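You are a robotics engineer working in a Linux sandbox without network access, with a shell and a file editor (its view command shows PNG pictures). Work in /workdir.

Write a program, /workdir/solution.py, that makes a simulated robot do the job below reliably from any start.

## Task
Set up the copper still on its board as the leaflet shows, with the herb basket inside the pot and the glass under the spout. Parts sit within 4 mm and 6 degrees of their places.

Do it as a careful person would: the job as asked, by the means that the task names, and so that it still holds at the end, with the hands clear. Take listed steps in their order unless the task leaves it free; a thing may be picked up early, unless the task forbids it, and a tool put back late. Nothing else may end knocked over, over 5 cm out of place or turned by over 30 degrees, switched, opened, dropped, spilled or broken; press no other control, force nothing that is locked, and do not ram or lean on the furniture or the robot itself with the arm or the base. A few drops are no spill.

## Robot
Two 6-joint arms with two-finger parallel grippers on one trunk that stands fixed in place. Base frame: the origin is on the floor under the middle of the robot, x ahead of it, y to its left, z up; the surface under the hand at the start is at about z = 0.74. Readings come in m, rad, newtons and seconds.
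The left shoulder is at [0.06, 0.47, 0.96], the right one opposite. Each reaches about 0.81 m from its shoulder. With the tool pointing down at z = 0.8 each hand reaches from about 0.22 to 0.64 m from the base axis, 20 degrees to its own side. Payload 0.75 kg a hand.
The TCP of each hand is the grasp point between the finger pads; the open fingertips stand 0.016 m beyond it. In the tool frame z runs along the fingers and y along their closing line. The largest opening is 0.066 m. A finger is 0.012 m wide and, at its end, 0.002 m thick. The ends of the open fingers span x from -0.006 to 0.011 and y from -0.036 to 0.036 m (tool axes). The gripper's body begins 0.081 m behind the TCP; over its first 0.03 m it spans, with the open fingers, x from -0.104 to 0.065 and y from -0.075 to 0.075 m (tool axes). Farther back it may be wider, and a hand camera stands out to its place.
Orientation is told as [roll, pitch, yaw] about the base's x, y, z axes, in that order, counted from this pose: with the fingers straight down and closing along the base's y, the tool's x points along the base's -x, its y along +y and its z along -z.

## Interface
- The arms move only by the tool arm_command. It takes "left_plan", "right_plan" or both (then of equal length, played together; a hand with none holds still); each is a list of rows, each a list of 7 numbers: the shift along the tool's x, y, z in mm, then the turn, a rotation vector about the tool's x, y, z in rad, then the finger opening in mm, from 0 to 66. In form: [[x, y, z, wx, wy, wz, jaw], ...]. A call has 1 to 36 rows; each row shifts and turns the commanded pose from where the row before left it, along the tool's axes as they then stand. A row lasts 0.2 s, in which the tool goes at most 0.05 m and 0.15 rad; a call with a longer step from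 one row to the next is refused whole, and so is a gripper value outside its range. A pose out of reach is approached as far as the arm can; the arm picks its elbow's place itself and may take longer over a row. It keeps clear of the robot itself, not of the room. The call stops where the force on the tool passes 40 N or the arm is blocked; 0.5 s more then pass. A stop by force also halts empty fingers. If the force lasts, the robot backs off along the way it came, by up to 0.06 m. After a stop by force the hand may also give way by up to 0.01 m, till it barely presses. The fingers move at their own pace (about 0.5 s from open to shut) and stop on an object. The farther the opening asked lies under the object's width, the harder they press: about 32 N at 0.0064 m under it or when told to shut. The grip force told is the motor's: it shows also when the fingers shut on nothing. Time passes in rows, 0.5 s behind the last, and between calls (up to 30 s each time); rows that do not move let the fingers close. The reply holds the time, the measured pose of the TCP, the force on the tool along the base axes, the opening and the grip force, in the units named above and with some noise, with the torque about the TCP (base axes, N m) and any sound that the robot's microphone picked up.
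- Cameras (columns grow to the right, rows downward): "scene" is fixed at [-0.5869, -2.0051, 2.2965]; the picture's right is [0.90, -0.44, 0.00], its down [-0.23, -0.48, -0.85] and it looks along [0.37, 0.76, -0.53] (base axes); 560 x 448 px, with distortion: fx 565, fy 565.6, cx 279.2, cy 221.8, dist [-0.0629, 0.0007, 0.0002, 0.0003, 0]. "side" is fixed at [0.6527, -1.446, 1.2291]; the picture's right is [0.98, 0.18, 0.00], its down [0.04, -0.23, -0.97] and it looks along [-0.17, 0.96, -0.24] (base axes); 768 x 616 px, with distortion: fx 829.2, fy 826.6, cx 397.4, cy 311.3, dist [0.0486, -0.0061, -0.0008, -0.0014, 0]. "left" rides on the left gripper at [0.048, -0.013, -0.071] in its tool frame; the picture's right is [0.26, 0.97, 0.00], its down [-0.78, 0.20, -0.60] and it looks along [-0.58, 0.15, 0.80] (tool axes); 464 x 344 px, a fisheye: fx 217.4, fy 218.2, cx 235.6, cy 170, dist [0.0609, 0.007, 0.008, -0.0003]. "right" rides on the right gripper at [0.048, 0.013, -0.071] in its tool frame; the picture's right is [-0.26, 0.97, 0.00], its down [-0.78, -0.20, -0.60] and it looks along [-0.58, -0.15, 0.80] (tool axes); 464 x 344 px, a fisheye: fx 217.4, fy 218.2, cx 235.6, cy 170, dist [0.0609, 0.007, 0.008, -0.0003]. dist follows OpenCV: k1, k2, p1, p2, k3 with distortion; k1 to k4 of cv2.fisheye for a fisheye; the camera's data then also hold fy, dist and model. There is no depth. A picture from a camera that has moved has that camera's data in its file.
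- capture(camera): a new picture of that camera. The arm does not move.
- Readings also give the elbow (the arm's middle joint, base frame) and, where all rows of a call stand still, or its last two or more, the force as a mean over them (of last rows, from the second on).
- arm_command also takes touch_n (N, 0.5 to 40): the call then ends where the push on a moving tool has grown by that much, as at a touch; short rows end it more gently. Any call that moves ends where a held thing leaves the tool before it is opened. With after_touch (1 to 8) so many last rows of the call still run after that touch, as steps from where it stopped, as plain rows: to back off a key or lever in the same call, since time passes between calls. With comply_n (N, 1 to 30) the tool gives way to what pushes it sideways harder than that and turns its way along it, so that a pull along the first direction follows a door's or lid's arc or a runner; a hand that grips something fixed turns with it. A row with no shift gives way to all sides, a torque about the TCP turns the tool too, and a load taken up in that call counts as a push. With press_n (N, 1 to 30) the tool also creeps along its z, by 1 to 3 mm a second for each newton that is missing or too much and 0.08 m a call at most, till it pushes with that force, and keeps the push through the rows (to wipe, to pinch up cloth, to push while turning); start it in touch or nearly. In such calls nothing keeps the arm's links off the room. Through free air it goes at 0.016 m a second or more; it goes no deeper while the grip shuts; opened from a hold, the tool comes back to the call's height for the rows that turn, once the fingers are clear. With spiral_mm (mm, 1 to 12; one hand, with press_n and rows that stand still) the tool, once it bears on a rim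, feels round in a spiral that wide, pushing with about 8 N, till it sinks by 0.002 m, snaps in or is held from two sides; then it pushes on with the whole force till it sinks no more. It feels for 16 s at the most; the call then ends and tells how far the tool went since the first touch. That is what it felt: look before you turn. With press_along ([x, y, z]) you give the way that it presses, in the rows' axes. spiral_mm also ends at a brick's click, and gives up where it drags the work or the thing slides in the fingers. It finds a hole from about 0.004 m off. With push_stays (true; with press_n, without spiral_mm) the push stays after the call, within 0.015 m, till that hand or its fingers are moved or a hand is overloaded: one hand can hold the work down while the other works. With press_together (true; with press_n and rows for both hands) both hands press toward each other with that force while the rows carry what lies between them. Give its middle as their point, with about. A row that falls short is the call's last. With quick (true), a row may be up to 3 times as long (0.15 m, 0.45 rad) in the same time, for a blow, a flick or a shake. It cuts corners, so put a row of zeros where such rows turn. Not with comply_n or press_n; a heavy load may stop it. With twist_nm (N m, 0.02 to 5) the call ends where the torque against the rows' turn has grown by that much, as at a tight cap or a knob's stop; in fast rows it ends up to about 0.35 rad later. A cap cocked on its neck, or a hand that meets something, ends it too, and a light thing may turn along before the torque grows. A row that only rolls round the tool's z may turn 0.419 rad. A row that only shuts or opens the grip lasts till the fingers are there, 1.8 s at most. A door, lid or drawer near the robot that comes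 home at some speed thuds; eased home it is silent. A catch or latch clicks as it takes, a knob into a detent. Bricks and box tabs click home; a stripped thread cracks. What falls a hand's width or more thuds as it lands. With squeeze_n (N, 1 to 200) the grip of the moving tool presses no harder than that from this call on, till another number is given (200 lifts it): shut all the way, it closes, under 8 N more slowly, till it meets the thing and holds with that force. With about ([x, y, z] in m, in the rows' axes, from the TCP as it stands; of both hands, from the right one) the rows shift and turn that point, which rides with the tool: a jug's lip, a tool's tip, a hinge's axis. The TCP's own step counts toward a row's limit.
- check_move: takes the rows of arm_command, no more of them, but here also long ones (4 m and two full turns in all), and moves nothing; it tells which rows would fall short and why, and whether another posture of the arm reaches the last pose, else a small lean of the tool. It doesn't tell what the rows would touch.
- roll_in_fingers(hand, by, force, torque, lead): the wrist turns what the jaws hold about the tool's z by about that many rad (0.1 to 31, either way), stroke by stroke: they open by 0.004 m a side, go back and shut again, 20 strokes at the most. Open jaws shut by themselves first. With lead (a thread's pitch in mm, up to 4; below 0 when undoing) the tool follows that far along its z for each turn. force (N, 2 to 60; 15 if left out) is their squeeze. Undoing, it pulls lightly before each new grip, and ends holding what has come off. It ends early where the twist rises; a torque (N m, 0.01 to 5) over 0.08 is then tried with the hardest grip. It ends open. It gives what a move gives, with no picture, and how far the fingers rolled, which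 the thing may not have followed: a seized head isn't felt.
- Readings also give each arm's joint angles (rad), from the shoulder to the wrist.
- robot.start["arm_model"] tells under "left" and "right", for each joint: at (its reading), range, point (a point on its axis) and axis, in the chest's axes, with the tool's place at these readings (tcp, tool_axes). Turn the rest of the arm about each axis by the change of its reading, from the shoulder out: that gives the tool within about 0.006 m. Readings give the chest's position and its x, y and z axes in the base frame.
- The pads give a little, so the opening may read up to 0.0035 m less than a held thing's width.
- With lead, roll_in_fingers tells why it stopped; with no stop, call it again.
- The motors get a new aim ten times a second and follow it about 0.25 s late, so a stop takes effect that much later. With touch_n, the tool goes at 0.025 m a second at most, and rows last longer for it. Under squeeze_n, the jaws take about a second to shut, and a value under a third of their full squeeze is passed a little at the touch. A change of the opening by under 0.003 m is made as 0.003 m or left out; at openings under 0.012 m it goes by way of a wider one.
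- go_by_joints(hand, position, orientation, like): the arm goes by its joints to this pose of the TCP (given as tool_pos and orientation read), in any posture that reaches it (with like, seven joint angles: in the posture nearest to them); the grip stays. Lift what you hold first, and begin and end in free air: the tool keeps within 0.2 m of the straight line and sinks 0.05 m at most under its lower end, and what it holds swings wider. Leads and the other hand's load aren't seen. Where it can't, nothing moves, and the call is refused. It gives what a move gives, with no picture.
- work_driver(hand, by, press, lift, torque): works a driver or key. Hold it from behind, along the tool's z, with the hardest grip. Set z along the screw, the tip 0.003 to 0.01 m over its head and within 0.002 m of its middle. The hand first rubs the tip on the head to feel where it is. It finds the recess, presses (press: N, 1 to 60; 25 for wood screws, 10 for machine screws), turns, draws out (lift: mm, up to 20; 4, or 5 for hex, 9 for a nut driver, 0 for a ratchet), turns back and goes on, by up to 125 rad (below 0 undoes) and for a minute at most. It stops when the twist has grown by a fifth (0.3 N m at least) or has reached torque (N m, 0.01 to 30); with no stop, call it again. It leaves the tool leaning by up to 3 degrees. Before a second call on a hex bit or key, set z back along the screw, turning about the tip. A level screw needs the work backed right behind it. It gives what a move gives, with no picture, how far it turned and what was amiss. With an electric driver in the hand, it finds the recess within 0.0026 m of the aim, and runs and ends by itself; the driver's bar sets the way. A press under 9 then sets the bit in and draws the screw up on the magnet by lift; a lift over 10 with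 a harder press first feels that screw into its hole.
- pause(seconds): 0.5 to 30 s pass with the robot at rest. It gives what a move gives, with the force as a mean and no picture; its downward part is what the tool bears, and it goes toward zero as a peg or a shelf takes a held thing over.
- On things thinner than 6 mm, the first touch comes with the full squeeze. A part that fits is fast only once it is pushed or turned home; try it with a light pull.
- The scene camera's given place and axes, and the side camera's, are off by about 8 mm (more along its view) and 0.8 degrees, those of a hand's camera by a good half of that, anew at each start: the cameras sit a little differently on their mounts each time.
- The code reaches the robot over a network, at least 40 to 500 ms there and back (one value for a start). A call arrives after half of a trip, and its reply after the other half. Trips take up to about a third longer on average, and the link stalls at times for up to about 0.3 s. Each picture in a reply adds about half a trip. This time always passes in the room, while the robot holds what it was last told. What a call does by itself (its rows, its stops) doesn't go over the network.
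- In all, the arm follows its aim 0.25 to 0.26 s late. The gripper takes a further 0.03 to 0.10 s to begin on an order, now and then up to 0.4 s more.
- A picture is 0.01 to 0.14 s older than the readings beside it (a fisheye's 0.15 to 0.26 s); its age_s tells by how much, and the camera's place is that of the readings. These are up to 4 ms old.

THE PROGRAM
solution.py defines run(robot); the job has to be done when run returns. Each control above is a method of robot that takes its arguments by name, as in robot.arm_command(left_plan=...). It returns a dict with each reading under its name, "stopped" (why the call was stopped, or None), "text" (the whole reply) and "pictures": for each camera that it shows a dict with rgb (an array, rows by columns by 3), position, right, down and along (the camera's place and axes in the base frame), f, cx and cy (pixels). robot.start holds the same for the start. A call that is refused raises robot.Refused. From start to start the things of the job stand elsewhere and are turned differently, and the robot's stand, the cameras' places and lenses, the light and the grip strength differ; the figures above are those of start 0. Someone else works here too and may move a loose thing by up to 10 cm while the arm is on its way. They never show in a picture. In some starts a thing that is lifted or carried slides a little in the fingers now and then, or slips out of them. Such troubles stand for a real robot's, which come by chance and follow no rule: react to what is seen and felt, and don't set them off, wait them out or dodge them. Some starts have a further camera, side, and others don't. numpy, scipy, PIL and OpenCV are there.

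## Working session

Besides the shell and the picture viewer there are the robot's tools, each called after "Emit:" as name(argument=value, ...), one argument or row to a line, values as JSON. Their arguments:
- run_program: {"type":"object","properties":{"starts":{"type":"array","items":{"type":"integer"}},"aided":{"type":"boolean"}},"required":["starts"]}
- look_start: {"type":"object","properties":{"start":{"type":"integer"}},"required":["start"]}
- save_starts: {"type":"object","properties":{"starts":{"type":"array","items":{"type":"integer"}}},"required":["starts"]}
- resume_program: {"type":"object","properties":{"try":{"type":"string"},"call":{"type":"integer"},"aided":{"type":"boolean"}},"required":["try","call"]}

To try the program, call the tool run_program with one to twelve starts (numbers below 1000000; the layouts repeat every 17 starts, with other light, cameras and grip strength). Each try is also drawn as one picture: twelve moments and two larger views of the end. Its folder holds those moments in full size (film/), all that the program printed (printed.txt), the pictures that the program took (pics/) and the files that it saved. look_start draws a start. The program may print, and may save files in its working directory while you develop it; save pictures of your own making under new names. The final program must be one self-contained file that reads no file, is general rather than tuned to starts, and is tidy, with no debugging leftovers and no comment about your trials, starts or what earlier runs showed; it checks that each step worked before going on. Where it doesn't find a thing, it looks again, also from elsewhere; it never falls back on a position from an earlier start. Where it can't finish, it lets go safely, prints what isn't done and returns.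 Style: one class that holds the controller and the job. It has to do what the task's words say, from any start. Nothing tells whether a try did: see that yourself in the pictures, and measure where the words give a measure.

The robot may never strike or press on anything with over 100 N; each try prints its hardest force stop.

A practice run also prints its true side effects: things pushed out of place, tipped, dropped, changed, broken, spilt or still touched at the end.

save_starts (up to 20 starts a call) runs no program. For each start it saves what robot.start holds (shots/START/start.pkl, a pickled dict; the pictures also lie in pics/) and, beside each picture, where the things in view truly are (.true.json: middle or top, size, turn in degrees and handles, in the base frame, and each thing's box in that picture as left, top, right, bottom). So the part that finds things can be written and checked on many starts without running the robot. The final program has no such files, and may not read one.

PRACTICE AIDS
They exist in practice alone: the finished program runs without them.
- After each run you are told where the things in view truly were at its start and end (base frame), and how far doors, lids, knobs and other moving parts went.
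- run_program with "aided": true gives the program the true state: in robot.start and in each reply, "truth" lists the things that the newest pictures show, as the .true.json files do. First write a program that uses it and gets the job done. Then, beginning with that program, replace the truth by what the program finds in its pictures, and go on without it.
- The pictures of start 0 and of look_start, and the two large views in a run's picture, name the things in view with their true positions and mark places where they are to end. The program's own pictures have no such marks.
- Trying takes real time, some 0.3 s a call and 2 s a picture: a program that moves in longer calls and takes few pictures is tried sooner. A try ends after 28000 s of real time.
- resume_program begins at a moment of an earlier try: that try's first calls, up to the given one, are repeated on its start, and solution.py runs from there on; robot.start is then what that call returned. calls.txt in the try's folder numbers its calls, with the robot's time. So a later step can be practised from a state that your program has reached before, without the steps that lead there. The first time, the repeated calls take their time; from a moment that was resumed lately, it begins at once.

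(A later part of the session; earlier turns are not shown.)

```bash
cd /workdir; cat src/3_arm.py src/4_vision.py
```

```text
# ---------------------------------------------------------------- the arms

HANDS = ("left", "right")
OTHER = {"left": "right", "right": "left"}
SIDE = {"left": 1, "right": -1}
SHOULDER = {hand: np.array([0.06, 0.47 * SIDE[hand], 0.96]) for hand in HANDS}
SENSE = {"left": np.array([-1, 1, 1, -1, 1, -1]), "right": np.ones(6)}
UPPER_ARM, FOREARM, WRIST = np.array([0.06, 0, 0.3]), 0.3, 0.2
LINK_RADIUS = 0.052
CROOK = np.arctan2(UPPER_ARM[0], UPPER_ARM[2])
JOINT_LOW = np.array([-3.054, -1.815, 0.035, -3.054, -1.833, -3.054])
JOINT_HIGH = np.array([3.054, 1.222, 3.107, 3.054, 2.199, 3.054])
FINGERS_DOWN = np.diag([-1.0, 1, -1])
OPEN = 0.066


def aimed(azimuth, tilt):
    """Tool axes: fingers down, then tilted toward the azimuth; they close level."""
    return rotation([0, 0, azimuth]) @ rotation([0, -tilt, 0]) @ FINGERS_DOWN


def linkage(hand, joints):
    """The tool frame and, for each joint, its axis and a point on it."""
    q = joints * SENSE[hand]
    waist = rotation([0, 0, q[0]])
    elbow = SHOULDER[hand] + waist @ rotation([0, q[1], 0]) @ UPPER_ARM
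    forearm = waist @ rotation([0, q[1] + q[2], 0])
    wrist = elbow + FOREARM * forearm[:, 2]
    rolled = forearm @ rotation([0, 0, q[3]])
    axes = rolled @ rotation([0, q[4], 0]) @ rotation([0, 0, q[5]])
    return SimpleNamespace(
        tool=frame(wrist + WRIST * axes[:, 2], axes), elbow=elbow, wrist=wrist,
        axes=np.array([UP, waist[:, 1], waist[:, 1], forearm[:, 2], rolled[:, 1], axes[:, 2]]) * SENSE[hand][:, None],
        points=np.array([SHOULDER[hand], SHOULDER[hand], elbow, wrist, wrist, wrist]))


def joints_for(hand, tools):
    """The joint angles for tool frames, elbow up; an unreachable frame gives a straight arm."""
    wrist = tools[..., :3, 3] - WRIST * tools[..., :3, 2] - SHOULDER[hand]
    x, y, z = np.moveaxis(wrist, -1, 0)
    upper = np.linalg.norm(UPPER_ARM)
    bend = np.arccos(np.clip((x * x + y * y + z * z - upper ** 2 - FOREARM ** 2) / (2 * upper * FOREARM), -1, 1))
    waist = np.arctan2(y, x)
    pitch = np.arctan2(np.hypot(x, y), z) - np.arctan2(FOREARM * np.sin(bend), upper + FOREARM * np.cos(bend))
    cw, sw, cp, sp = np.cos(waist), np.sin(waist), np.cos(pitch + bend), np.sin(pitch + bend)
    forearm = np.stack([np.stack(row, -1) for row in
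                        [(cw * cp, sw * cp, -sp), (-sw, cw, 0 * cw), (cw * sp, sw * sp, cp)]], -2)
    rest = forearm @ tools[..., :3, :3]
    return SENSE[hand] * np.stack([
        waist, pitch - CROOK, bend + CROOK, np.arctan2(rest[..., 1, 2], rest[..., 0, 2]),
        np.arccos(np.clip(rest[..., 2, 2], -1, 1)), np.arctan2(rest[..., 2, 1], -rest[..., 2, 0])], -1)


def strain(joints, spare=0.0):
    """How awkward postures are: infinite at the limits, and near a straight elbow or wrist."""
    bend, wrist = joints[..., 2] - CROOK, joints[..., 4]
    room = np.minimum(joints - JOINT_LOW, JOINT_HIGH - joints).min(-1)
    cost = (6 * np.maximum(1.0 - bend, 0) ** 2 + 8 * np.maximum(0.55 - wrist, 0) ** 2
            + 4 * np.maximum(0.5 - room, 0) ** 2 + (room < 0.04) + 0.03 * np.abs(joints[..., 3]) + 0.02 * np.abs(joints[..., 5]))
    return np.where((bend > 0.36 + spare) & (wrist > 0.2 + spare) & (room > 0.012 + spare), cost, np.inf)


def torques_of(chain, centre, mass):
    arms = centre - chain.points
    return 9.8 * mass * (chain.axes[:, 1] * arms[:, 0] - chain.axes[:, 0] * arms[:, 1])


def weight_torques(hand, chain):
    """What the weight of the links asks of each joint, in N m."""
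    return (torques_of(chain, (SHOULDER[hand] + chain.elbow) / 2, 0.8) * (np.arange(6) < 2)
            + torques_of(chain, (chain.elbow + chain.wrist) / 2, 0.8) * (np.arange(6) < 3)
            + torques_of(chain, apply(chain.tool, np.array([-0.01, 0, -0.12])), 0.7))


def servo_lag(weight, load):
    """How far a joint's aim has to lead it: the middle of its band of friction, and half that band's width."""
    middle = -np.array([0, 2, 2, 0, 1, 0]) - [0, 3.4, 3, 0, 0, 0] * weight - [0, 3.8, 4.4, 100, 27, 96] * load
    band = np.array([2.3, 7.5, 6.5, 2.5, 3, 1]) + [0, 1.85, 0, 0, 0, 0] * np.abs(weight + load)
    return middle / 1000, band / 1000


# The finger on the tool's +y side; y counts from the opening at the fingertips.
FINGER_PIECES = [
    [(-2, 0, 16), (8, 0, 16), (-2, 2, 16), (8, 2, 16), (19, 5.5, -38), (19, 25.7, -38),
     (-27, 7, -54), (-27, 14, -54), (-12, 26, -54), (19, 31, -54)],
    [(x, y, z) for x, z in [(19.5, -38), (24, -45), (26, -52), (24, -58), (0, -58)] for y in (6.5, 31)],
    [(x, y, z) for x in (-28, 20) for y in (7, 34) for z in (-54, -90)],
]
FINGER_EDGES = [  # two ends and the way out of the finger
    [(-1.8, 0, 16), (-26.9, 7, -53), (-1, -1, 0)],
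    [(-2, 0, 16), (7.9, 0.1, 16), (0, -1, 1)],
    [(8, 2.1, 16), (18.6, 25.7, -37.9), (1, 1, 0.5)],
    [(9.7, 6.4, -43.6), (4.6, 3.5, -17), (-1, -1, 0)],
]


def finger(side):
    mirror = np.array([1, side, 1])
    model = shape(*[convex(np.array(piece) * mirror) for piece in FINGER_PIECES])
    model.hulls = [np.concatenate([crease[0] for crease in s.creases]) for s in model.solids]
    return model


def finger_edges(width):
    """The straight edges of both fingers, by which a hand's camera finds its own place."""
    creases = [straight_crease(*(np.array([a, b]) * MM + [0, width / 2, 0]) * [1, side, 1],
                               np.array(out) * [1, side, 1], 1.5 * MM)
               for a, b, out in FINGER_EDGES for side in (1, -1)]
    model = shape(solid([], creases, None, np.zeros(3), np.zeros(3)))
    model.solids = ()
    return model


FINGER = {side: finger(side) for side in (1, -1)}
PALM_PIECES = [  # the rail, the wrist, the camera on its bracket, and the fisheye
    [(x, y, z) for x in (-32, 28) for y in (-75, 75) for z in (-100, -81)],
    [(x, y, z) for x in (-32, 28) for y in (-30, 30) for z in (-215, -100)],
    [(x, y, z) for x, z in [(-30, -112), (-30, -146), (-100, -100), (-112, -128), (-75, -146)] for y in (-23, 23)],
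    [(x, y, z) for x, z in [(66, -79), (56, -66), (28, -80), (28, -90), (50, -89)] for y in (-24, 24)],
]
PALM = shape(*map(convex, PALM_PIECES))
PALM_CORNERS = np.concatenate(PALM_PIECES) * MM
FINGER_CORNERS = np.concatenate(FINGER_PIECES) * MM


def hand_pieces(tool, width):
    """The shapes of a hand, each with its frame."""
    return [(PALM, tool)] + [(FINGER[side], tool @ frame([0, side * width / 2, 0])) for side in (1, -1)]


FINGER_DISTANCE = distance_table(FINGER[1], 1.5 * MM)
PALM_DISTANCE = distance_table(PALM, 2 * MM)


def hand_room(tool, width, points):
    """The least distance of points from a hand."""
    local = apply(inverse(tool), points)
    local = local[((local > PALM.low - 0.03) & (local < [0.095, 0.105, 0.045])).all(1)]
    if not len(local):
        return 0.03
    beside = np.c_[local[:, 0], np.abs(local[:, 1]) - width / 2, local[:, 2]]
    return min(PALM_DISTANCE(local).min(), FINGER_DISTANCE(beside).min())


def finger_corners(width):
    corners = FINGER_CORNERS + [0, width / 2, 0]
    return np.r_[corners, corners * [1, -1, 1]]


# ---------------------------------------------------------------- pictures

def project(lens, points):
    """Fisheye pixels of points given in the camera's frame."""
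    radius = np.hypot(points[..., 0], points[..., 1]) + 1e-12
    angle = np.arctan2(radius, points[..., 2])
    a2, (k1, k2, k3, k4) = angle * angle, (float(k) for k in lens["dist"])
    scale = angle * (1 + a2 * (k1 + a2 * (k2 + a2 * (k3 + a2 * k4)))) / radius
    return np.stack([lens["f"] * scale * points[..., 0] + lens["cx"],
                     lens["fy"] * scale * points[..., 1] + lens["cy"]], -1)


def camera_frame(picture):
    axes = np.transpose([picture["right"], picture["down"], picture["along"]])
    return frame(picture["position"], Rotation.from_matrix(axes).as_matrix())


def sample(image, pixels, how=cv2.INTER_LINEAR):
    return cv2.remap(image, pixels.astype(np.float32), None, how)


def make_view(picture):
    image = picture["rgb"].astype(np.float32)
    rows, columns = np.indices(image.shape[:2])
    lit = np.hypot(columns - picture["cx"], rows - picture["cy"]) < 1.17 * picture["f"]
    lit[:2], lit[-2:], lit[:, :2], lit[:, -2:] = False, False, False, False
    return SimpleNamespace(lens=picture, image=image, usable=lit.astype(np.uint8), edges={})


def mask_fingers(view, mount, width):
    hidden = np.zeros_like(view.usable)
    for model, pose in hand_pieces(inverse(mount), width)[1:]:
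        for hull in model.hulls:
            pixels = np.round(project(view.lens, apply(pose, hull))).astype(np.int32)
            cv2.fillConvexPoly(hidden, cv2.convexHull(pixels), 1)
    view.usable = view.usable & (1 - cv2.dilate(hidden, np.ones((5, 5))))
    view.edges = {}


def in_view(view, points):
    """Which points, given in the camera's frame, fall on usable pixels."""
    if not len(points):
        return np.zeros(0, bool)
    return sample(view.usable, project(view.lens, points)[None], cv2.INTER_NEAREST)[0] > 0


def visible_edges(view, model, pose, others, spacing=3.0):
    """Unhidden edge points of a shape at `pose` in the camera's frame, and their normals."""
    eye = inverse(pose)[:3, 3]
    points, normals, outward = contour(model, eye)
    keep = np.flatnonzero(in_view(view, apply(pose, points)))
    lifted = points + 0.45 * MM * outward + 0.3 * MM * normals + 1.2 * MM * unit(eye - points)
    keep = keep[~blocked(model, eye, lifted[keep])]
    cells = (project(view.lens, apply(pose, points[keep])) / spacing).astype(int) @ [1, 4096]
    keep = keep[np.unique(cells, return_index=True)[1]]
    for other, other_pose, margin in others:
        step = inverse(other_pose) @ pose
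        keep = keep[~blocked(other, apply(step, eye), apply(step, lifted[keep]), margin)]
    return points[keep], normals[keep]


def edge_strength(view, blur):
    """How near each pixel lies to an edge, from 0 to 1, for eight directions of its normal."""
    if blur not in view.edges:
        smooth = cv2.GaussianBlur(view.image, None, 0.7)
        dx, dy = (cv2.Sobel(smooth, cv2.CV_32F, 1 - k, k, scale=1 / 8) for k in (0, 1))
        xx, xy, yy = (dx * dx).sum(2), (dx * dy).sum(2), (dy * dy).sum(2)
        size, angle = np.sqrt(xx + yy), np.arctan2(2 * xy, xx - yy) / 2
        pixels = np.dstack(np.indices(size.shape)[::-1])
        step = np.dstack([np.cos(angle), np.sin(angle)])
        crest = (size >= sample(size, pixels + step)) & (size >= sample(size, pixels - step)) & (view.usable > 0)
        layers = []
        for k in range(8):
            along = crest & (np.abs(wrapped(angle - k * np.pi / 8, np.pi)) < 0.33)
            near = [cv2.distanceTransform((~(along & (size > level))).astype(np.uint8), cv2.DIST_L2, 3)
                    for level in (5, 12)]
            layers.append(np.minimum(near, 1e3))
        for width in (1.3, 3.0):
            view.edges[width] = np.exp(-0.5 * (np.array(layers) / width) ** 2).mean(1)
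    return view.edges[blur]


def edge_scores(view, pose, points, normals, twists, blur):
    """The mean edge strength under a contour, for each of many twists of its pose."""
    turns = pose[:3, :3] @ Rotation.from_rotvec(twists[:, 3:]).as_matrix()
    moved = (points @ turns.transpose(0, 2, 1) + apply(pose, twists[:, None, :3])).astype(np.float32)
    across = project(view.lens, apply(pose, points + MM * normals)) - project(view.lens, apply(pose, points))
    layer = np.round(np.arctan2(across[:, 1], across[:, 0]) / (np.pi / 8)).astype(int) % 8
    pixels = np.clip(np.round(project(view.lens, moved)).astype(int), 0, np.array(view.usable.shape[::-1]) - 1)
    return edge_strength(view, blur)[layer, pixels[..., 1], pixels[..., 0]].mean(1)


def resolution(view, pose, points):
    """Pixels per metre at each point; up close, no finer than the shapes are true."""
    return np.minimum(view.lens["f"] / np.linalg.norm(apply(pose, points), axis=1), 1.6 / MM)


def edge_candidates(view, pose, points, normals, reach):
    """For each contour point, the offsets in pixels and the weights of the picture's edges across it."""
    middle = apply(pose, points)
    across = normals @ pose[:3, :3].T / resolution(view, pose, points)[:, None]
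    along = np.cross(unit(middle), across)
    steps = np.arange(-reach - 1, reach + 1.01, 0.5)
    line = middle[:, None] + steps[:, None] * across[:, None]
    pixels = [project(view.lens, line + s * along[:, None]) for s in (-1, 0, 1)]
    colours = sum(sample(view.image, p, cv2.INTER_CUBIC) for p in pixels) / 3
    slope = np.linalg.norm(colours[:, 2:] - colours[:, :-2], axis=-1)
    before, peak, after = slope[:, :-2], slope[:, 1:-1], slope[:, 2:]
    offsets = steps[2:-2] + 0.25 * (before - after) / np.minimum(before - 2 * peak + after, -1e-6)
    usable = sample(view.usable, pixels[1], cv2.INTER_NEAREST)[:, 2:-2] > 0
    peak = np.where((peak > before) & (peak >= after) & usable, peak, 0)
    best = np.argsort(-peak, 1)[:, :3]
    peak = np.take_along_axis(peak, best, 1)
    weights = np.minimum(peak / 16, 1) ** 2 * np.sqrt(peak / (peak[:, :1] + 1e-6))
    return np.take_along_axis(offsets, best, 1), weights


def pixel_slopes(view, pose, points, normals):
    """How far each contour point moves across its edge, in pixels, for a twist of the pose."""
    return resolution(view, pose, points)[:, None] * np.c_[normals, np.cross(points, normals)]


def coarse_twist(view, pose, points, normals, prior, doubt):
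    """Searches the twists that the prior allows for the one that lays the contour on edges."""
    random = np.random.default_rng(0)
    pick = random.permutation(len(points))[:140]
    root = np.linalg.cholesky(prior)
    draws = random.normal(size=(int(np.clip(60 * doubt ** 1.5, 200, 3000)), 6)) * 1.3
    draws[0] = 0
    scatter = min(0.5, 3 / doubt)
    for blur in (3.0, 3.0, 3.0, 1.3, 1.3):
        scores = edge_scores(view, pose, points[pick], normals[pick], draws @ root.T, blur)
        best = draws[np.argsort(0.002 * (draws ** 2).sum(1) - scores)[:12]]
        draws = np.r_[best, np.repeat(best, 25, 0) + scatter * random.normal(size=(300, 6))]
        scatter *= 0.7
    return root @ best[0]


def fit_in_views(model, pose, views, screens, deviations):
    """Searches round a pose, shifting a shape and turning it about its middle, for edges in several views at once."""
    random, middle = np.random.default_rng(0), (model.low + model.high) / 2
    for scale in (1, 1, 0.7, 0.5, 0.35, 0.25, 0.15, 0.1):
        twists = scale * deviations * random.normal(size=(400, 6))
        twists[0] = 0
        twists[:, :3] += middle - Rotation.from_rotvec(twists[:, 3:]).apply(middle)
        scores = np.zeros(len(twists))
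        for view, others in zip(views, screens):
            local = inverse(view.camera) @ pose
            points, normals = visible_edges(view, model, local, others, 5.0)
            if len(points) > 8:
                scores += edge_scores(view, local, points, normals, twists, 3.0 if scale > 0.3 else 1.3)
        pose = pose @ nudge(twists[np.argsort(-scores)[:3]].mean(0))
    return pose


def fit_shape(view, model, pose, prior, others=()):
    """Fits a shape's pose in the camera's frame to the picture's edges, given a covariance for it."""
    points, normals = visible_edges(view, model, pose, others)
    if len(points) < 14:
        return None
    slopes = pixel_slopes(view, pose, points, normals)
    doubt = np.sqrt(((slopes @ prior) * slopes).sum(1).mean())
    start, stiffness = pose, np.linalg.inv(prior)
    stages = [(3, (1.3, 0.9, 0.7, 0.7))]
    if doubt > 1.5:
        pose = pose @ nudge(coarse_twist(view, pose, points, normals, prior, doubt))
        stages = [(6, (3, 2.2, 1.6))] * (2 if doubt > 8 else 1) + stages
    for reach, widths in stages:
        if pose is not start:
            points, normals = visible_edges(view, model, pose, others)
            if len(points) < 14:
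                return None
        offsets, weights = edge_candidates(view, pose, points, normals, reach)
        # A seventh unknown lets the whole outline swell, as blur and glare make it do.
        slopes = np.c_[pixel_slopes(view, pose, points, normals), np.ones(len(points))]
        step, so_far = np.zeros(7), gap(start, pose)
        for width in widths:
            match = weights * np.exp(-0.5 * ((offsets - (slopes @ step)[:, None]) / width) ** 2)
            trust = match.sum(1) / (match.sum(1) + 0.15)
            target = (match * offsets).sum(1) / (match.sum(1) + 1e-9)
            weighted = slopes.T * trust / (0.4 + width) ** 2
            information = weighted @ slopes + np.diag([0, 0, 0, 0, 0, 0, 16])
            step = np.linalg.solve(information + block_diag(stiffness, 0),
                                   weighted @ target - np.r_[stiffness @ so_far, 0])
        pose = pose @ nudge(step[:6])
    total = gap(start, pose)
    return SimpleNamespace(
        pose=pose, count=len(points), support=np.minimum(match.sum(1), 1).mean(), pull=stiffness @ total,
        surprise=np.sqrt(total @ stiffness @ total), doubt=doubt,
        information=information[:6, :6] - np.outer(information[6, :6], information[6, :6]) / information[6, 6])


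# Colours against the table's: log(red / green), log(green / blue), log(brightness), and their deviations.
COLOURS = {
    "dark wood": [(0.27, 0.19, -0.5), (0.08, 0.1, 0.3)],
    "pale wood": [(0.16, 0.27, 0.0), (0.06, 0.08, 0.25)],
    "copper": [(0.52, 0.42, -0.55), (0.17, 0.15, 0.6)],
    "brass": [(0.18, 0.65, -0.42), (0.09, 0.22, 0.5)],
    "iron": [(0.02, 0.0, -1.0), (0.08, 0.08, 0.35)],
    "green": [(-0.27, 0.09, -0.33), (0.13, 0.1, 0.3)],
    "white": [(-0.05, -0.08, 0.38), (0.07, 0.08, 0.15)],
}
CELL = 4 * MM


def colour_features(view):
    """The picture's colours against those of the bare table, or None if it shows too little table."""
    smooth = np.log(cv2.GaussianBlur(view.image, None, 0.8) + 8)
    table = np.mgrid[0.28:0.72:0.01, -0.6:0.6:0.01, TABLE:1:1].reshape(3, -1).T
    table = apply(inverse(view.camera), table)
    table = table[in_view(view, table)]
    if len(table) < 100:
        return None
    colours = sample(smooth, project(view.lens, table)[None])[0]
    tint = np.ptp(colours, axis=1)
    red, green, blue = np.moveaxis(smooth - np.median(colours[tint < np.percentile(tint, 60)], 0), -1, 0)
    return np.dstack([red - green, green - blue, (red + green + blue) / 3])


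def colour_volumes(views, colours, low, high):
    """For each colour, how much the views show it along their rays through each cell over the table."""
    size = np.ceil((high - low) / CELL).astype(int)
    cells = (np.indices(size).reshape(3, -1).T * CELL + low).astype(np.float32)
    sums = {colour: np.zeros(size, np.float32) for colour in colours}
    weights = np.full(size, 0.1, np.float32)
    for view in views:
        features = colour_features(view)
        if features is None:
            continue
        local = apply(inverse(view.camera).astype(np.float32), cells).reshape(size[0], -1, 3)
        pixels = project(view.lens, local)
        weight = (sample(view.usable, pixels, cv2.INTER_NEAREST) / (0.4 + 8 * (local ** 2).sum(-1))).reshape(size)
        weights += weight
        for colour in colours:
            mean, deviation = np.float32(COLOURS[colour])
            likeness = np.exp(-0.25 * (((features - mean) / deviation) ** 4).sum(-1) ** 0.7).astype(np.float32)
            sums[colour] += weight * sample(likeness, pixels).reshape(size)
    return {colour: total / weights for colour, total in sums.items()}


def likely_places(model, poses, volume, low, count):
    """The poses at which a shape is best filled by a colour and not surrounded by it."""
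    random = np.random.default_rng(0)
    around = random.uniform(model.low - 0.014, model.high + 0.014, (3000, 3))
    around = around[np.abs(distance_to(model, around) - 0.011) < 0.003][:150]
    inside = random.uniform(model.low, model.high, (40000, 3))
    inside = inside[distance_to(model, inside) < 0][:150]
    pad = int(np.linalg.norm(np.maximum(model.high, -model.low)) / CELL) + 6
    layers = np.ascontiguousarray(np.pad(volume, [(pad, pad), (pad, pad), (0, 0)]).transpose(2, 0, 1))
    rows, columns, levels = volume.shape
    scores = np.zeros((len(poses), rows, columns), np.float32)
    for score, pose in zip(scores, poses):
        for points, sign in ((inside, 1), (around, -1)):
            cells = np.round((apply(pose, points) - UP * low[2]) / CELL).astype(int)
            cells = cells[(cells[:, 2] >= 0) & (cells[:, 2] < levels)]
            for i, j, k in cells:
                score += sign / len(cells) * layers[k, pad + i:pad + i + rows, pad + j:pad + j + columns]
    places = []
    while len(places) < count and scores.max() > 0.03:
        best, i, j = np.unravel_index(scores.argmax(), scores.shape)
        places.append((scores[best, i, j], frame([low[0] + i * CELL, low[1] + j * CELL, 0]) @ poses[best]))
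        alike = [np.linalg.norm(gap(poses[best], pose)[3:]) < 0.4 for pose in poses]
        scores[alike, max(i - 5, 0):i + 6, max(j - 5, 0):j + 6] = 0
    return places
```

```bash
cd /workdir; cat src/5_grasps.py src/6a_belief.py
```

```text
# ---------------------------------------------------------------- grasps and viewpoints

PAD = np.array([3, 0, 9]) * MM  # where in the tool frame a part is gripped
BACK_OFF = 0.05
HOVER = 0.018
LEAST_RELEASE = 0.005  # the least by which the fingers open to let go
STOPOVER_COST = 2.0
TABLE_EDGE = 0.22
AZIMUTHS = np.arange(0, 360, 7.5) * DEG
FINE_TURNS = np.arange(0, 360, 3.75) * DEG
TILTS = np.arange(-15, 91, 7.5) * DEG


def grasp_at(point, axes):
    return frame(np.array(point) * MM, axes) @ frame(-PAD)


def upright_grasps(height, width, cost=0.0, round_part=True, azimuths=AZIMUTHS):
    """Grasps on an upright cylinder. Those of one kind are the same grasp if the part is turned."""
    return [(grasp_at((0, 0, height), aimed(azimuth, tilt)), width, (height, tilt, round_part or azimuth), cost)
            for azimuth in azimuths for tilt in TILTS]


def ring_grasps(radius, height, width):
    """Grasps across the wall of a ring that stands on three legs."""
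    return [(grasp_at((radius * np.cos(angle), radius * np.sin(angle), height), aimed(angle + side * np.pi / 2, tilt)),
             width, (tilt, side, i % (len(AZIMUTHS) // 3)), 0.5 * tilt ** 2)
            for i, angle in enumerate(AZIMUTHS) for side in (1, -1) for tilt in TILTS]


def bar_grasps(point, slope, width, cost):
    """Grasps on a bar that runs along x and rises by `slope` degrees."""
    bar, grasps = np.array([np.cos(slope * DEG), 0, np.sin(slope * DEG)]), []
    for azimuth in AZIMUTHS[::2]:
        for tilt in TILTS[TILTS > 0]:
            along = aimed(azimuth, tilt)[:, 2]
            for side in (1, -1):
                closing = side * unit(np.cross(along, bar))
                if abs(along @ bar) < 0.93:
                    grasps.append((grasp_at(point, np.c_[np.cross(closing, along), closing, along]), width,
                                   (tilt, azimuth, side, point[0]), cost + 0.4 * (along @ bar) ** 2))
    return grasps


def part(name, grasps, mass, centre, support, seat, entry, leads=((0, 0, 0),), play=8):
    """A part goes `entry` deep into its seat, its `leads` first. Each finger stands `play` off before it shuts."""
    frames, widths, kinds, costs = zip(*grasps)
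    index = {kind: i for i, kind in enumerate(dict.fromkeys(kinds))}
    widths = np.array(widths) * MM
    return SimpleNamespace(
        name=name, frames=np.array(frames), width=widths, opening=np.minimum(widths + 2 * play * MM, OPEN),
        kind=np.array([index[kind] for kind in kinds]), cost=np.array(costs, float), checked=False, mass=mass,
        centre=np.array(centre) * MM, support=support, seat=np.array(seat) * MM, entry=entry * MM,
        leads=np.array(leads) * MM)


PARTS = {entry.name: entry for entry in [  # in the order of the leaflet
    part("burner", upright_grasps(20, 47.8) + upright_grasps(24, 47.8, 0.5),
         0.08, (0, 0, 15), "board", (*POT_AT, 18), 6, play=6),
    part("trivet", ring_grasps(46, 60.5, 8),
         0.12, (0, 0, 52), "board", (*POT_AT, 18), 8, [(*leg, 0) for leg in LEGS]),
    part("pot", upright_grasps(93, 53), 0.25, (0, 0, 42), "trivet", (0, 0, 58), 8),
    part("basket", upright_grasps(57, 14), 0.03, (0, 0, 25), "pot", (0, 0, 66), 38),
    part("head", upright_grasps(92, 21), 0.12, (0, 0, 42), "pot", (0, 0, 92), 13.5),
    part("glass", upright_grasps(44, 41.2) + upright_grasps(51, 42, 0.3, azimuths=FINE_TURNS),
         0.04, (0, 0, 24), "board", (*GLASS_AT, 18), 6, play=6),
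    part("cooler", upright_grasps(90, 17.8, round_part=False),
         0.25, (0, -2, 35), "board", (*COOLER_AT, 100), 16, [(0, 20, 0), (0, -20, 0)]),
    part("pipe", bar_grasps((52, 0, 116.8), -7, 13.2, 0) + bar_grasps((28, 0, 116), 10, 13.9, 0.7)
         + bar_grasps((85, 0, 107.1), -22, 12.3, 0.7),
         0.07, (55, 0, 92), "head", (0, 0, 12), 17, [(0, 0, 74.5), (PIPE_SPAN, 0, 0)]),
    part("thermometer", upright_grasps(36.5, 34), 0.02, (0, 0, 35), "pipe", (0, 0, 116), 20, play=6),
]}


def backed(tool, distance=BACK_OFF):
    return tool @ frame(-UP * distance)


def same_turns(name):
    """The turns about its upright that leave a part as it is."""
    return [spin(angle) for angle in (np.arange(0, 6.28, PERIOD[name]) if name in PERIOD else FINE_TURNS)]


def best_of_kind(name, costs):
    """For each grasp, the least cost among those of its kind."""
    kinds = PARTS[name].kind
    least = np.full(kinds.max() + 1, np.inf)
    np.minimum.at(least, kinds, costs)
    return least[kinds]


def graspable(name):
    """A part's grasps, with those ruled out in which the hand would meet the part itself."""
    grasps, cloud = PARTS[name], SHAPES[name].cloud
    if not grasps.checked:
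        for i, tool in enumerate(grasps.frames):
            way_in = [hand_room(backed(tool, back), grasps.opening[i], cloud) for back in (0, 0.012, 0.025)]
            if hand_room(tool, grasps.width[i] + 4 * MM, cloud) < 0 or min(way_in) < 2 * MM:
                grasps.cost[i] = np.inf
        grasps.checked = True
    return grasps


def free_air(points, fence=0.70):
    """The least distance of points from the table, the robot's platform and the leaflet's stand."""
    x, y, z = points.T
    leaflet = np.maximum(0.87 * (fence + 0.55 * (z - TABLE) - x), np.abs(y) - 0.42)
    return min(z.min() - TABLE, np.maximum(x - 0.22, z - 0.91).min(), leaflet.min(), 0.84 - x.max())


def free_spots(name, scene):
    """Points on the table with room for a part."""
    radius = np.abs([SHAPES[name].low[:2], SHAPES[name].high[:2]]).max() * (0.75 if name == "pipe" else 1)
    spots = np.mgrid[0.3:0.67:0.02, -0.44:0.45:0.02, TABLE:1:1].reshape(3, -1).T
    clear = cKDTree(scene[:, :2]).query(spots[:, :2])[0] - radius
    return spots[(clear > 0.015) & (spots[:, 0] - radius > TABLE_EDGE + 0.01)]


def arm_cloud(hand, tool, width, step=3):
    """Points on the surface of a whole arm."""
    chain = linkage(hand, joints_for(hand, tool))
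    links = np.r_[np.linspace(SHOULDER[hand], chain.elbow, 12), np.linspace(chain.elbow, chain.wrist, 16)]
    around = unit(np.delete(np.indices((3, 3, 3)).reshape(3, -1).T - 1.0, 13, 0)) * LINK_RADIUS
    return np.concatenate([(links[:, None] + around).reshape(-1, 3)]
                          + [apply(pose, model.cloud[::step]) for model, pose in hand_pieces(tool, width)])


def room(hand, tool, width, scene, load=None):
    """The least distance of a hand, its forearm and its load (a shape and its pose in the hand) from all else."""
    least = min(hand_room(tool, width, scene), free_air(apply(tool, finger_corners(width)), 0.8),
                free_air(apply(tool, PALM_CORNERS)))
    high = scene[scene[:, 2] > 0.9]
    if len(high):
        chain = linkage(hand, joints_for(hand, tool))
        along = chain.wrist - chain.elbow
        nearest = chain.elbow + np.outer(np.clip((high - chain.elbow) @ along / FOREARM ** 2, 0, 1.05), along)
        least = min(least, np.linalg.norm(high - nearest, axis=1).min() - LINK_RADIUS)
    if load:
        model, pose = load[0], tool @ load[1]
        local = apply(inverse(pose), scene)
        local = local[((local > model.low - 0.03) & (local < model.high + 0.03)).all(1)]
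        least = min(least, distance_to(model, local).min(initial=0.03), free_air(apply(pose, model.cloud[::4]), 0.8))
    return least


def viewpoints(mount, target, distances):
    """Tool frames from which the camera has a target over the fingers, and the ways in which it then looks."""
    axes = np.array([aimed(azimuth, tilt) for azimuth in AZIMUTHS[::2] for tilt in TILTS[2::2]])
    rays = [mount[:3, :3] @ unit(np.array([side, up, 1])) for side, up in ((-0.5, -0.62), (0, -0.4), (0.5, -0.62))]
    axes, ways = np.tile(axes, (len(rays), 1, 1)), np.concatenate([axes @ ray for ray in rays])
    tools = np.tile(np.eye(4), (len(distances), len(axes), 1, 1))
    tools[..., :3, :3] = axes
    tools[..., :3, 3] = target - np.multiply.outer(distances, ways) - axes @ mount[:3, 3]
    return tools.reshape(-1, 4, 4), np.tile(ways, (len(distances), 1)), np.repeat(distances, len(axes))


# ---------------------------------------------------------------- the job

# Expected errors of an arm: its base, joint zeros, joint sag per N m, joint play, flange,
# a wander that changes with the posture, and the camera's mount.
ARM_ERRORS = block_diag(spread(12, 0.5), np.diag((np.array([1.5, 2.5, 2, 2.5, 3.5, 2.5]) * DEG) ** 2),
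                        np.diag((np.array([0.01, 0.4, 0.4, 1.5, 2, 1]) * DEG) ** 2),
                        np.diag((np.array([0.01, 0.01, 0.01, 0.3, 0.3, 0.3]) * DEG) ** 2),
                        spread(1.5, 0.3), spread(0.7, 0.2), spread(5, 0.5))
PICTURE_ERROR = spread(0.15, 0.1)
SEEN = 0.55  # the share of a part's outline that a picture has to bear out
SEEN_BY = {"basket": 0.5}
SUSPECT = 0.5
PARK = {hand: frame([0.3, 0.44 * SIDE[hand], 1.1], aimed(-0.15 * SIDE[hand], 0.3)) for hand in HANDS}
# The left hand's places for a first look round: x, y, z, azimuth and tilt. The first ones face the table's middle.
SURVEY = [(0.47, 0.17, 0.99, -85, 25), (0.39, 0.1, 0.99, -45, 22), (0.36, 0.02, 0.99, -10, 28),
          (0.37, 0.2, 0.97, -15, 3), (0.42, 0.27, 0.97, 55, 15), (0.39, 0.42, 0.97, 10, 5), (0.54, 0.2, 0.97, -5, 25),
          (0.57, 0.43, 0.97, 0, 18), (0.56, 0.38, 0.97, -115, 12), (0.38, 0.4, 0.97, -90, 15)]


class Failure(Exception):
    """A step cannot go on as planned."""


class Impasse(Exception):
    """The job cannot be finished."""


class Lost(Failure):
    """A part is not where it was thought to be."""

    def __init__(self, name):
        super().__init__(f"the {name} is not where it was")
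        self.name = name


class StillBuilder:
    """Controls both arms and builds the still."""

    def __init__(self, robot):
        self.robot = robot
        self.reading = robot.start
        self.slot = {hand: 42 * i + np.arange(42) for i, hand in enumerate(HANDS)}
        self.slot.update({name: 84 + 6 * i + np.arange(6) for i, name in enumerate(SHAPES)})
        self.anchor = {}  # poses of the known parts: in the room, or in the tool frame while held
        self.held_by = {}
        self.clarity = {}
        self.last_seen = {}
        self.suspicion = dict.fromkeys(SHAPES, 0.0)  # grows while pictures do not bear a part out
        self.searches = dict.fromkeys(SHAPES, 0)
        self.unsafe = np.zeros((0, 3))
        self.done = set()
        self.attempt = None  # the hand and the tool frame that the present step is after
        self.shunned = {hand: [] for hand in HANDS}
        self.joints = {hand: self.read_joints(hand) for hand in HANDS}
        self.width = {hand: self.reading[hand + "_grip_width"] for hand in HANDS}
        self.jaw = dict.fromkeys(HANDS, OPEN)
        self.command = {hand: self.read_pose(hand) for hand in HANDS}
        self.lag = {hand: np.zeros((2, 6)) for hand in HANDS}
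        self.rated_mount = {hand: inverse(self.read_pose(hand)) @ camera_frame(self.reading["pictures"][hand])
                            for hand in HANDS}
        self.forget()

    # ------------------------------------------------------------ what is known

    def forget(self):
        self.state = np.zeros(84 + 6 * len(SHAPES))
        self.doubt = block_diag(ARM_ERRORS, ARM_ERRORS, np.zeros((6 * len(SHAPES),) * 2))

    def read_pose(self, hand):
        axes = Rotation.from_euler("xyz", self.reading[hand + "_orientation"]).as_matrix() @ FINGERS_DOWN
        return frame(self.reading[hand + "_tool_pos"], axes)

    def read_joints(self, hand):
        return joints_for(hand, self.read_pose(hand))

    def arm_errors(self, hand):
        return self.state[self.slot[hand]].reshape(7, 6)

    def load_of(self, hand):
        return next((name for name, holder in self.held_by.items() if holder == hand), None)

    def load_torques(self, hand, chain):
        name = self.load_of(hand)
        if name is None:
            return np.zeros(6)
        return torques_of(chain, apply(chain.tool @ self.anchor[name], PARTS[name].centre), PARTS[name].mass)

    def joint_slack(self, hand, joints):
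        """What the arm's weight adds to its joints, and the two terms that it is made of."""
        _, _, sag, play, *_ = self.arm_errors(hand)
        chain = linkage(hand, joints)
        torque = weight_torques(hand, chain) + self.load_torques(hand, chain)
        side = np.tanh(torque / 0.04)
        return sag * torque + play * side, torque, side

    def arm_base(self, hand):
        return frame(SHOULDER[hand]) @ nudge(self.arm_errors(hand)[0]) @ frame(-SHOULDER[hand])

    def tool_slopes(self, hand, joints=None):
        """The true tool frame, and its twist for a change of the state."""
        joints = self.joints[hand] if joints is None else joints
        _, zero, _, _, flange, wander, _ = self.arm_errors(hand)
        slack, torque, side = self.joint_slack(hand, joints + zero)
        chain = linkage(hand, joints + zero + slack)
        axes = chain.tool[:3, :3]
        by_joint = np.c_[np.cross(chain.axes, chain.tool[:3, 3] - chain.points) @ axes, chain.axes @ axes].T
        slopes = np.zeros((6, len(self.state)))
        slopes[:, self.slot[hand][:36]] = np.c_[carried(frame(-SHOULDER[hand]) @ chain.tool), by_joint,
                                                by_joint * torque, by_joint * side, np.eye(6), np.eye(6)]
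        return self.arm_base(hand) @ chain.tool @ nudge(flange + wander), slopes

    def tool(self, hand, joints=None):
        return self.tool_slopes(hand, joints)[0]

    def mount(self, hand):
        return self.rated_mount[hand] @ nudge(self.arm_errors(hand)[6])

    def camera_slopes(self, hand):
        tool, slopes = self.tool_slopes(hand)
        slopes = carried(self.mount(hand)) @ slopes
        slopes[:, self.slot[hand][36:]] = np.eye(6)
        return tool @ self.mount(hand), slopes

    def own_pose(self, name):
        return self.anchor[name] @ nudge(self.state[self.slot[name]])

    def part_slopes(self, name):
        pose, slopes = self.own_pose(name), np.zeros((6, len(self.state)))
        if name in self.held_by:
            tool, slopes = self.tool_slopes(self.held_by[name])
            pose, slopes = tool @ pose, carried(pose) @ slopes
        slopes[:, self.slot[name]] = np.eye(6)
        return pose, slopes

    def pose(self, name):
        return self.part_slopes(name)[0]

    def seen_from(self, hand, name):
        """A part's pose in a camera's frame, and its twist for a change of the state."""
        camera, camera_slopes = self.camera_slopes(hand)
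        pose, slopes = self.part_slopes(name)
        pose = inverse(camera) @ pose
        return pose, slopes - carried(pose) @ camera_slopes

    def fingers_from(self, hand):
        pose, slopes = inverse(self.mount(hand)), np.zeros((6, len(self.state)))
        slopes[:, self.slot[hand][36:]] = -carried(pose)
        return pose, slopes

    def believe(self, name, pose, covariance, hand=None):
        """Starts a part's estimate anew, in the room or in a hand."""
        slot = self.slot[name]
        self.anchor[name], self.state[slot], self.suspicion[name] = pose, 0, 0.0
        self.doubt[slot], self.doubt[:, slot] = 0, 0
        self.doubt[np.ix_(slot, slot)] = covariance
        self.held_by.pop(name, None)
        if hand:
            self.held_by[name] = hand

    def loosen(self, name, covariance):
        self.doubt[np.ix_(self.slot[name], self.slot[name])] += covariance

    def moved_to(self, hand, joints):
        """Notes new joint readings; the arm's wander renews with the way it has gone."""
        kept = np.exp(-np.linalg.norm(joints - self.joints[hand]) / 0.6)
        slot = self.slot[hand][30:36]
        self.state[slot] *= kept
        self.doubt[slot] *= kept
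        self.doubt[:, slot] *= kept
        self.doubt[np.ix_(slot, slot)] += (1 - kept ** 2) * ARM_ERRORS[30:36, 30:36]
        self.joints[hand] = joints

    def absorb(self, fit, predict):
        """Iterated Kalman update with a fit; `predict` gives the fitted pose and its slopes from the state."""
        before = self.state.copy()
        for _ in range(3 if fit.doubt > 5 else 1):
            pose, slopes = predict()
            shared = self.doubt @ slopes.T
            gain = shared @ np.linalg.inv(np.eye(6) + fit.information @ (slopes @ shared + PICTURE_ERROR))
            miss = gap(pose, fit.pose) + slopes @ (self.state - before)
            self.state = before + gain @ (fit.information @ miss + fit.pull)
        self.doubt = self.doubt - gain @ fit.information @ shared.T
        self.doubt = (self.doubt + self.doubt.T) / 2

    def screens(self, hand, without=()):
        """Everything that may hide a part from a hand's camera, in that camera's frame."""
        back = inverse(self.camera_slopes(hand)[0])
        other = OTHER[hand]
        return ([(SHAPES[name], back @ self.pose(name), 0.3 * MM) for name in self.anchor if name not in without]
                + [(model, back @ pose, 2 * MM) for model, pose in hand_pieces(self.tool(other), self.width[other])])

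    def study_fingers(self, hand, view):
        pose, slopes = self.fingers_from(hand)
        fit = fit_shape(view, finger_edges(self.width[hand]), pose, slopes @ self.doubt @ slopes.T + PICTURE_ERROR)
        if fit and fit.support > SEEN:
            self.absorb(fit, lambda: self.fingers_from(hand))

    def study(self, hand, view, names=None):
        """Fits the known parts to a picture, the largest first, and tells for each that is in view how it went."""
        def apparent_size(name):
            middle = apply(self.seen_from(hand, name)[0], middle_of(name))
            return np.linalg.norm(SHAPES[name].high - SHAPES[name].low) / np.linalg.norm(middle)

        sizes = {name: apparent_size(name) for name in self.anchor if names is None or name in names}
        fits = {}
        for name in sorted((name for name in sizes if sizes[name] > 0.16), key=lambda name: -sizes[name]):
            pose, slopes = self.seen_from(hand, name)
            if in_view(view, apply(pose, SHAPES[name].cloud)).mean() < 0.08:
                continue
            fit = fit_shape(view, SHAPES[name], pose, slopes @ self.doubt @ slopes.T + PICTURE_ERROR,
                            self.screens(hand, [name]))
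            if fit and fit.count >= 20:
                fit.good = fit.support > SEEN_BY.get(name, SEEN) - 0.05 * (fit.doubt < 3) and fit.surprise < 9
                if fit.good:
                    self.absorb(fit, lambda: self.seen_from(hand, name))
                fits[name] = fit
        return fits

    def picture(self, hand):
        """Takes a picture; the view keeps the posture in which it was taken."""
        picture = self.robot.capture(camera=hand)["pictures"][hand]
        self.moved_to(hand, joints_for(hand, camera_frame(picture) @ inverse(self.rated_mount[hand])))
        view = make_view(picture)
        view.hand, view.joints = hand, dict(self.joints)
        return view

    def look(self, hand, names=None):
        view = self.picture(hand)
        mask_fingers(view, self.mount(hand), self.width[hand])
        view.fits = self.study(hand, view, names)
        view.camera = self.camera_slopes(hand)[0]
        if any(fit.support > 0.7 for fit in view.fits.values()):
            for name, fit in view.fits.items():
                self.suspicion[name] = max(self.suspicion[name] + (0.45 - fit.support) * min(fit.count / 50, 1), 0)
        return view
```

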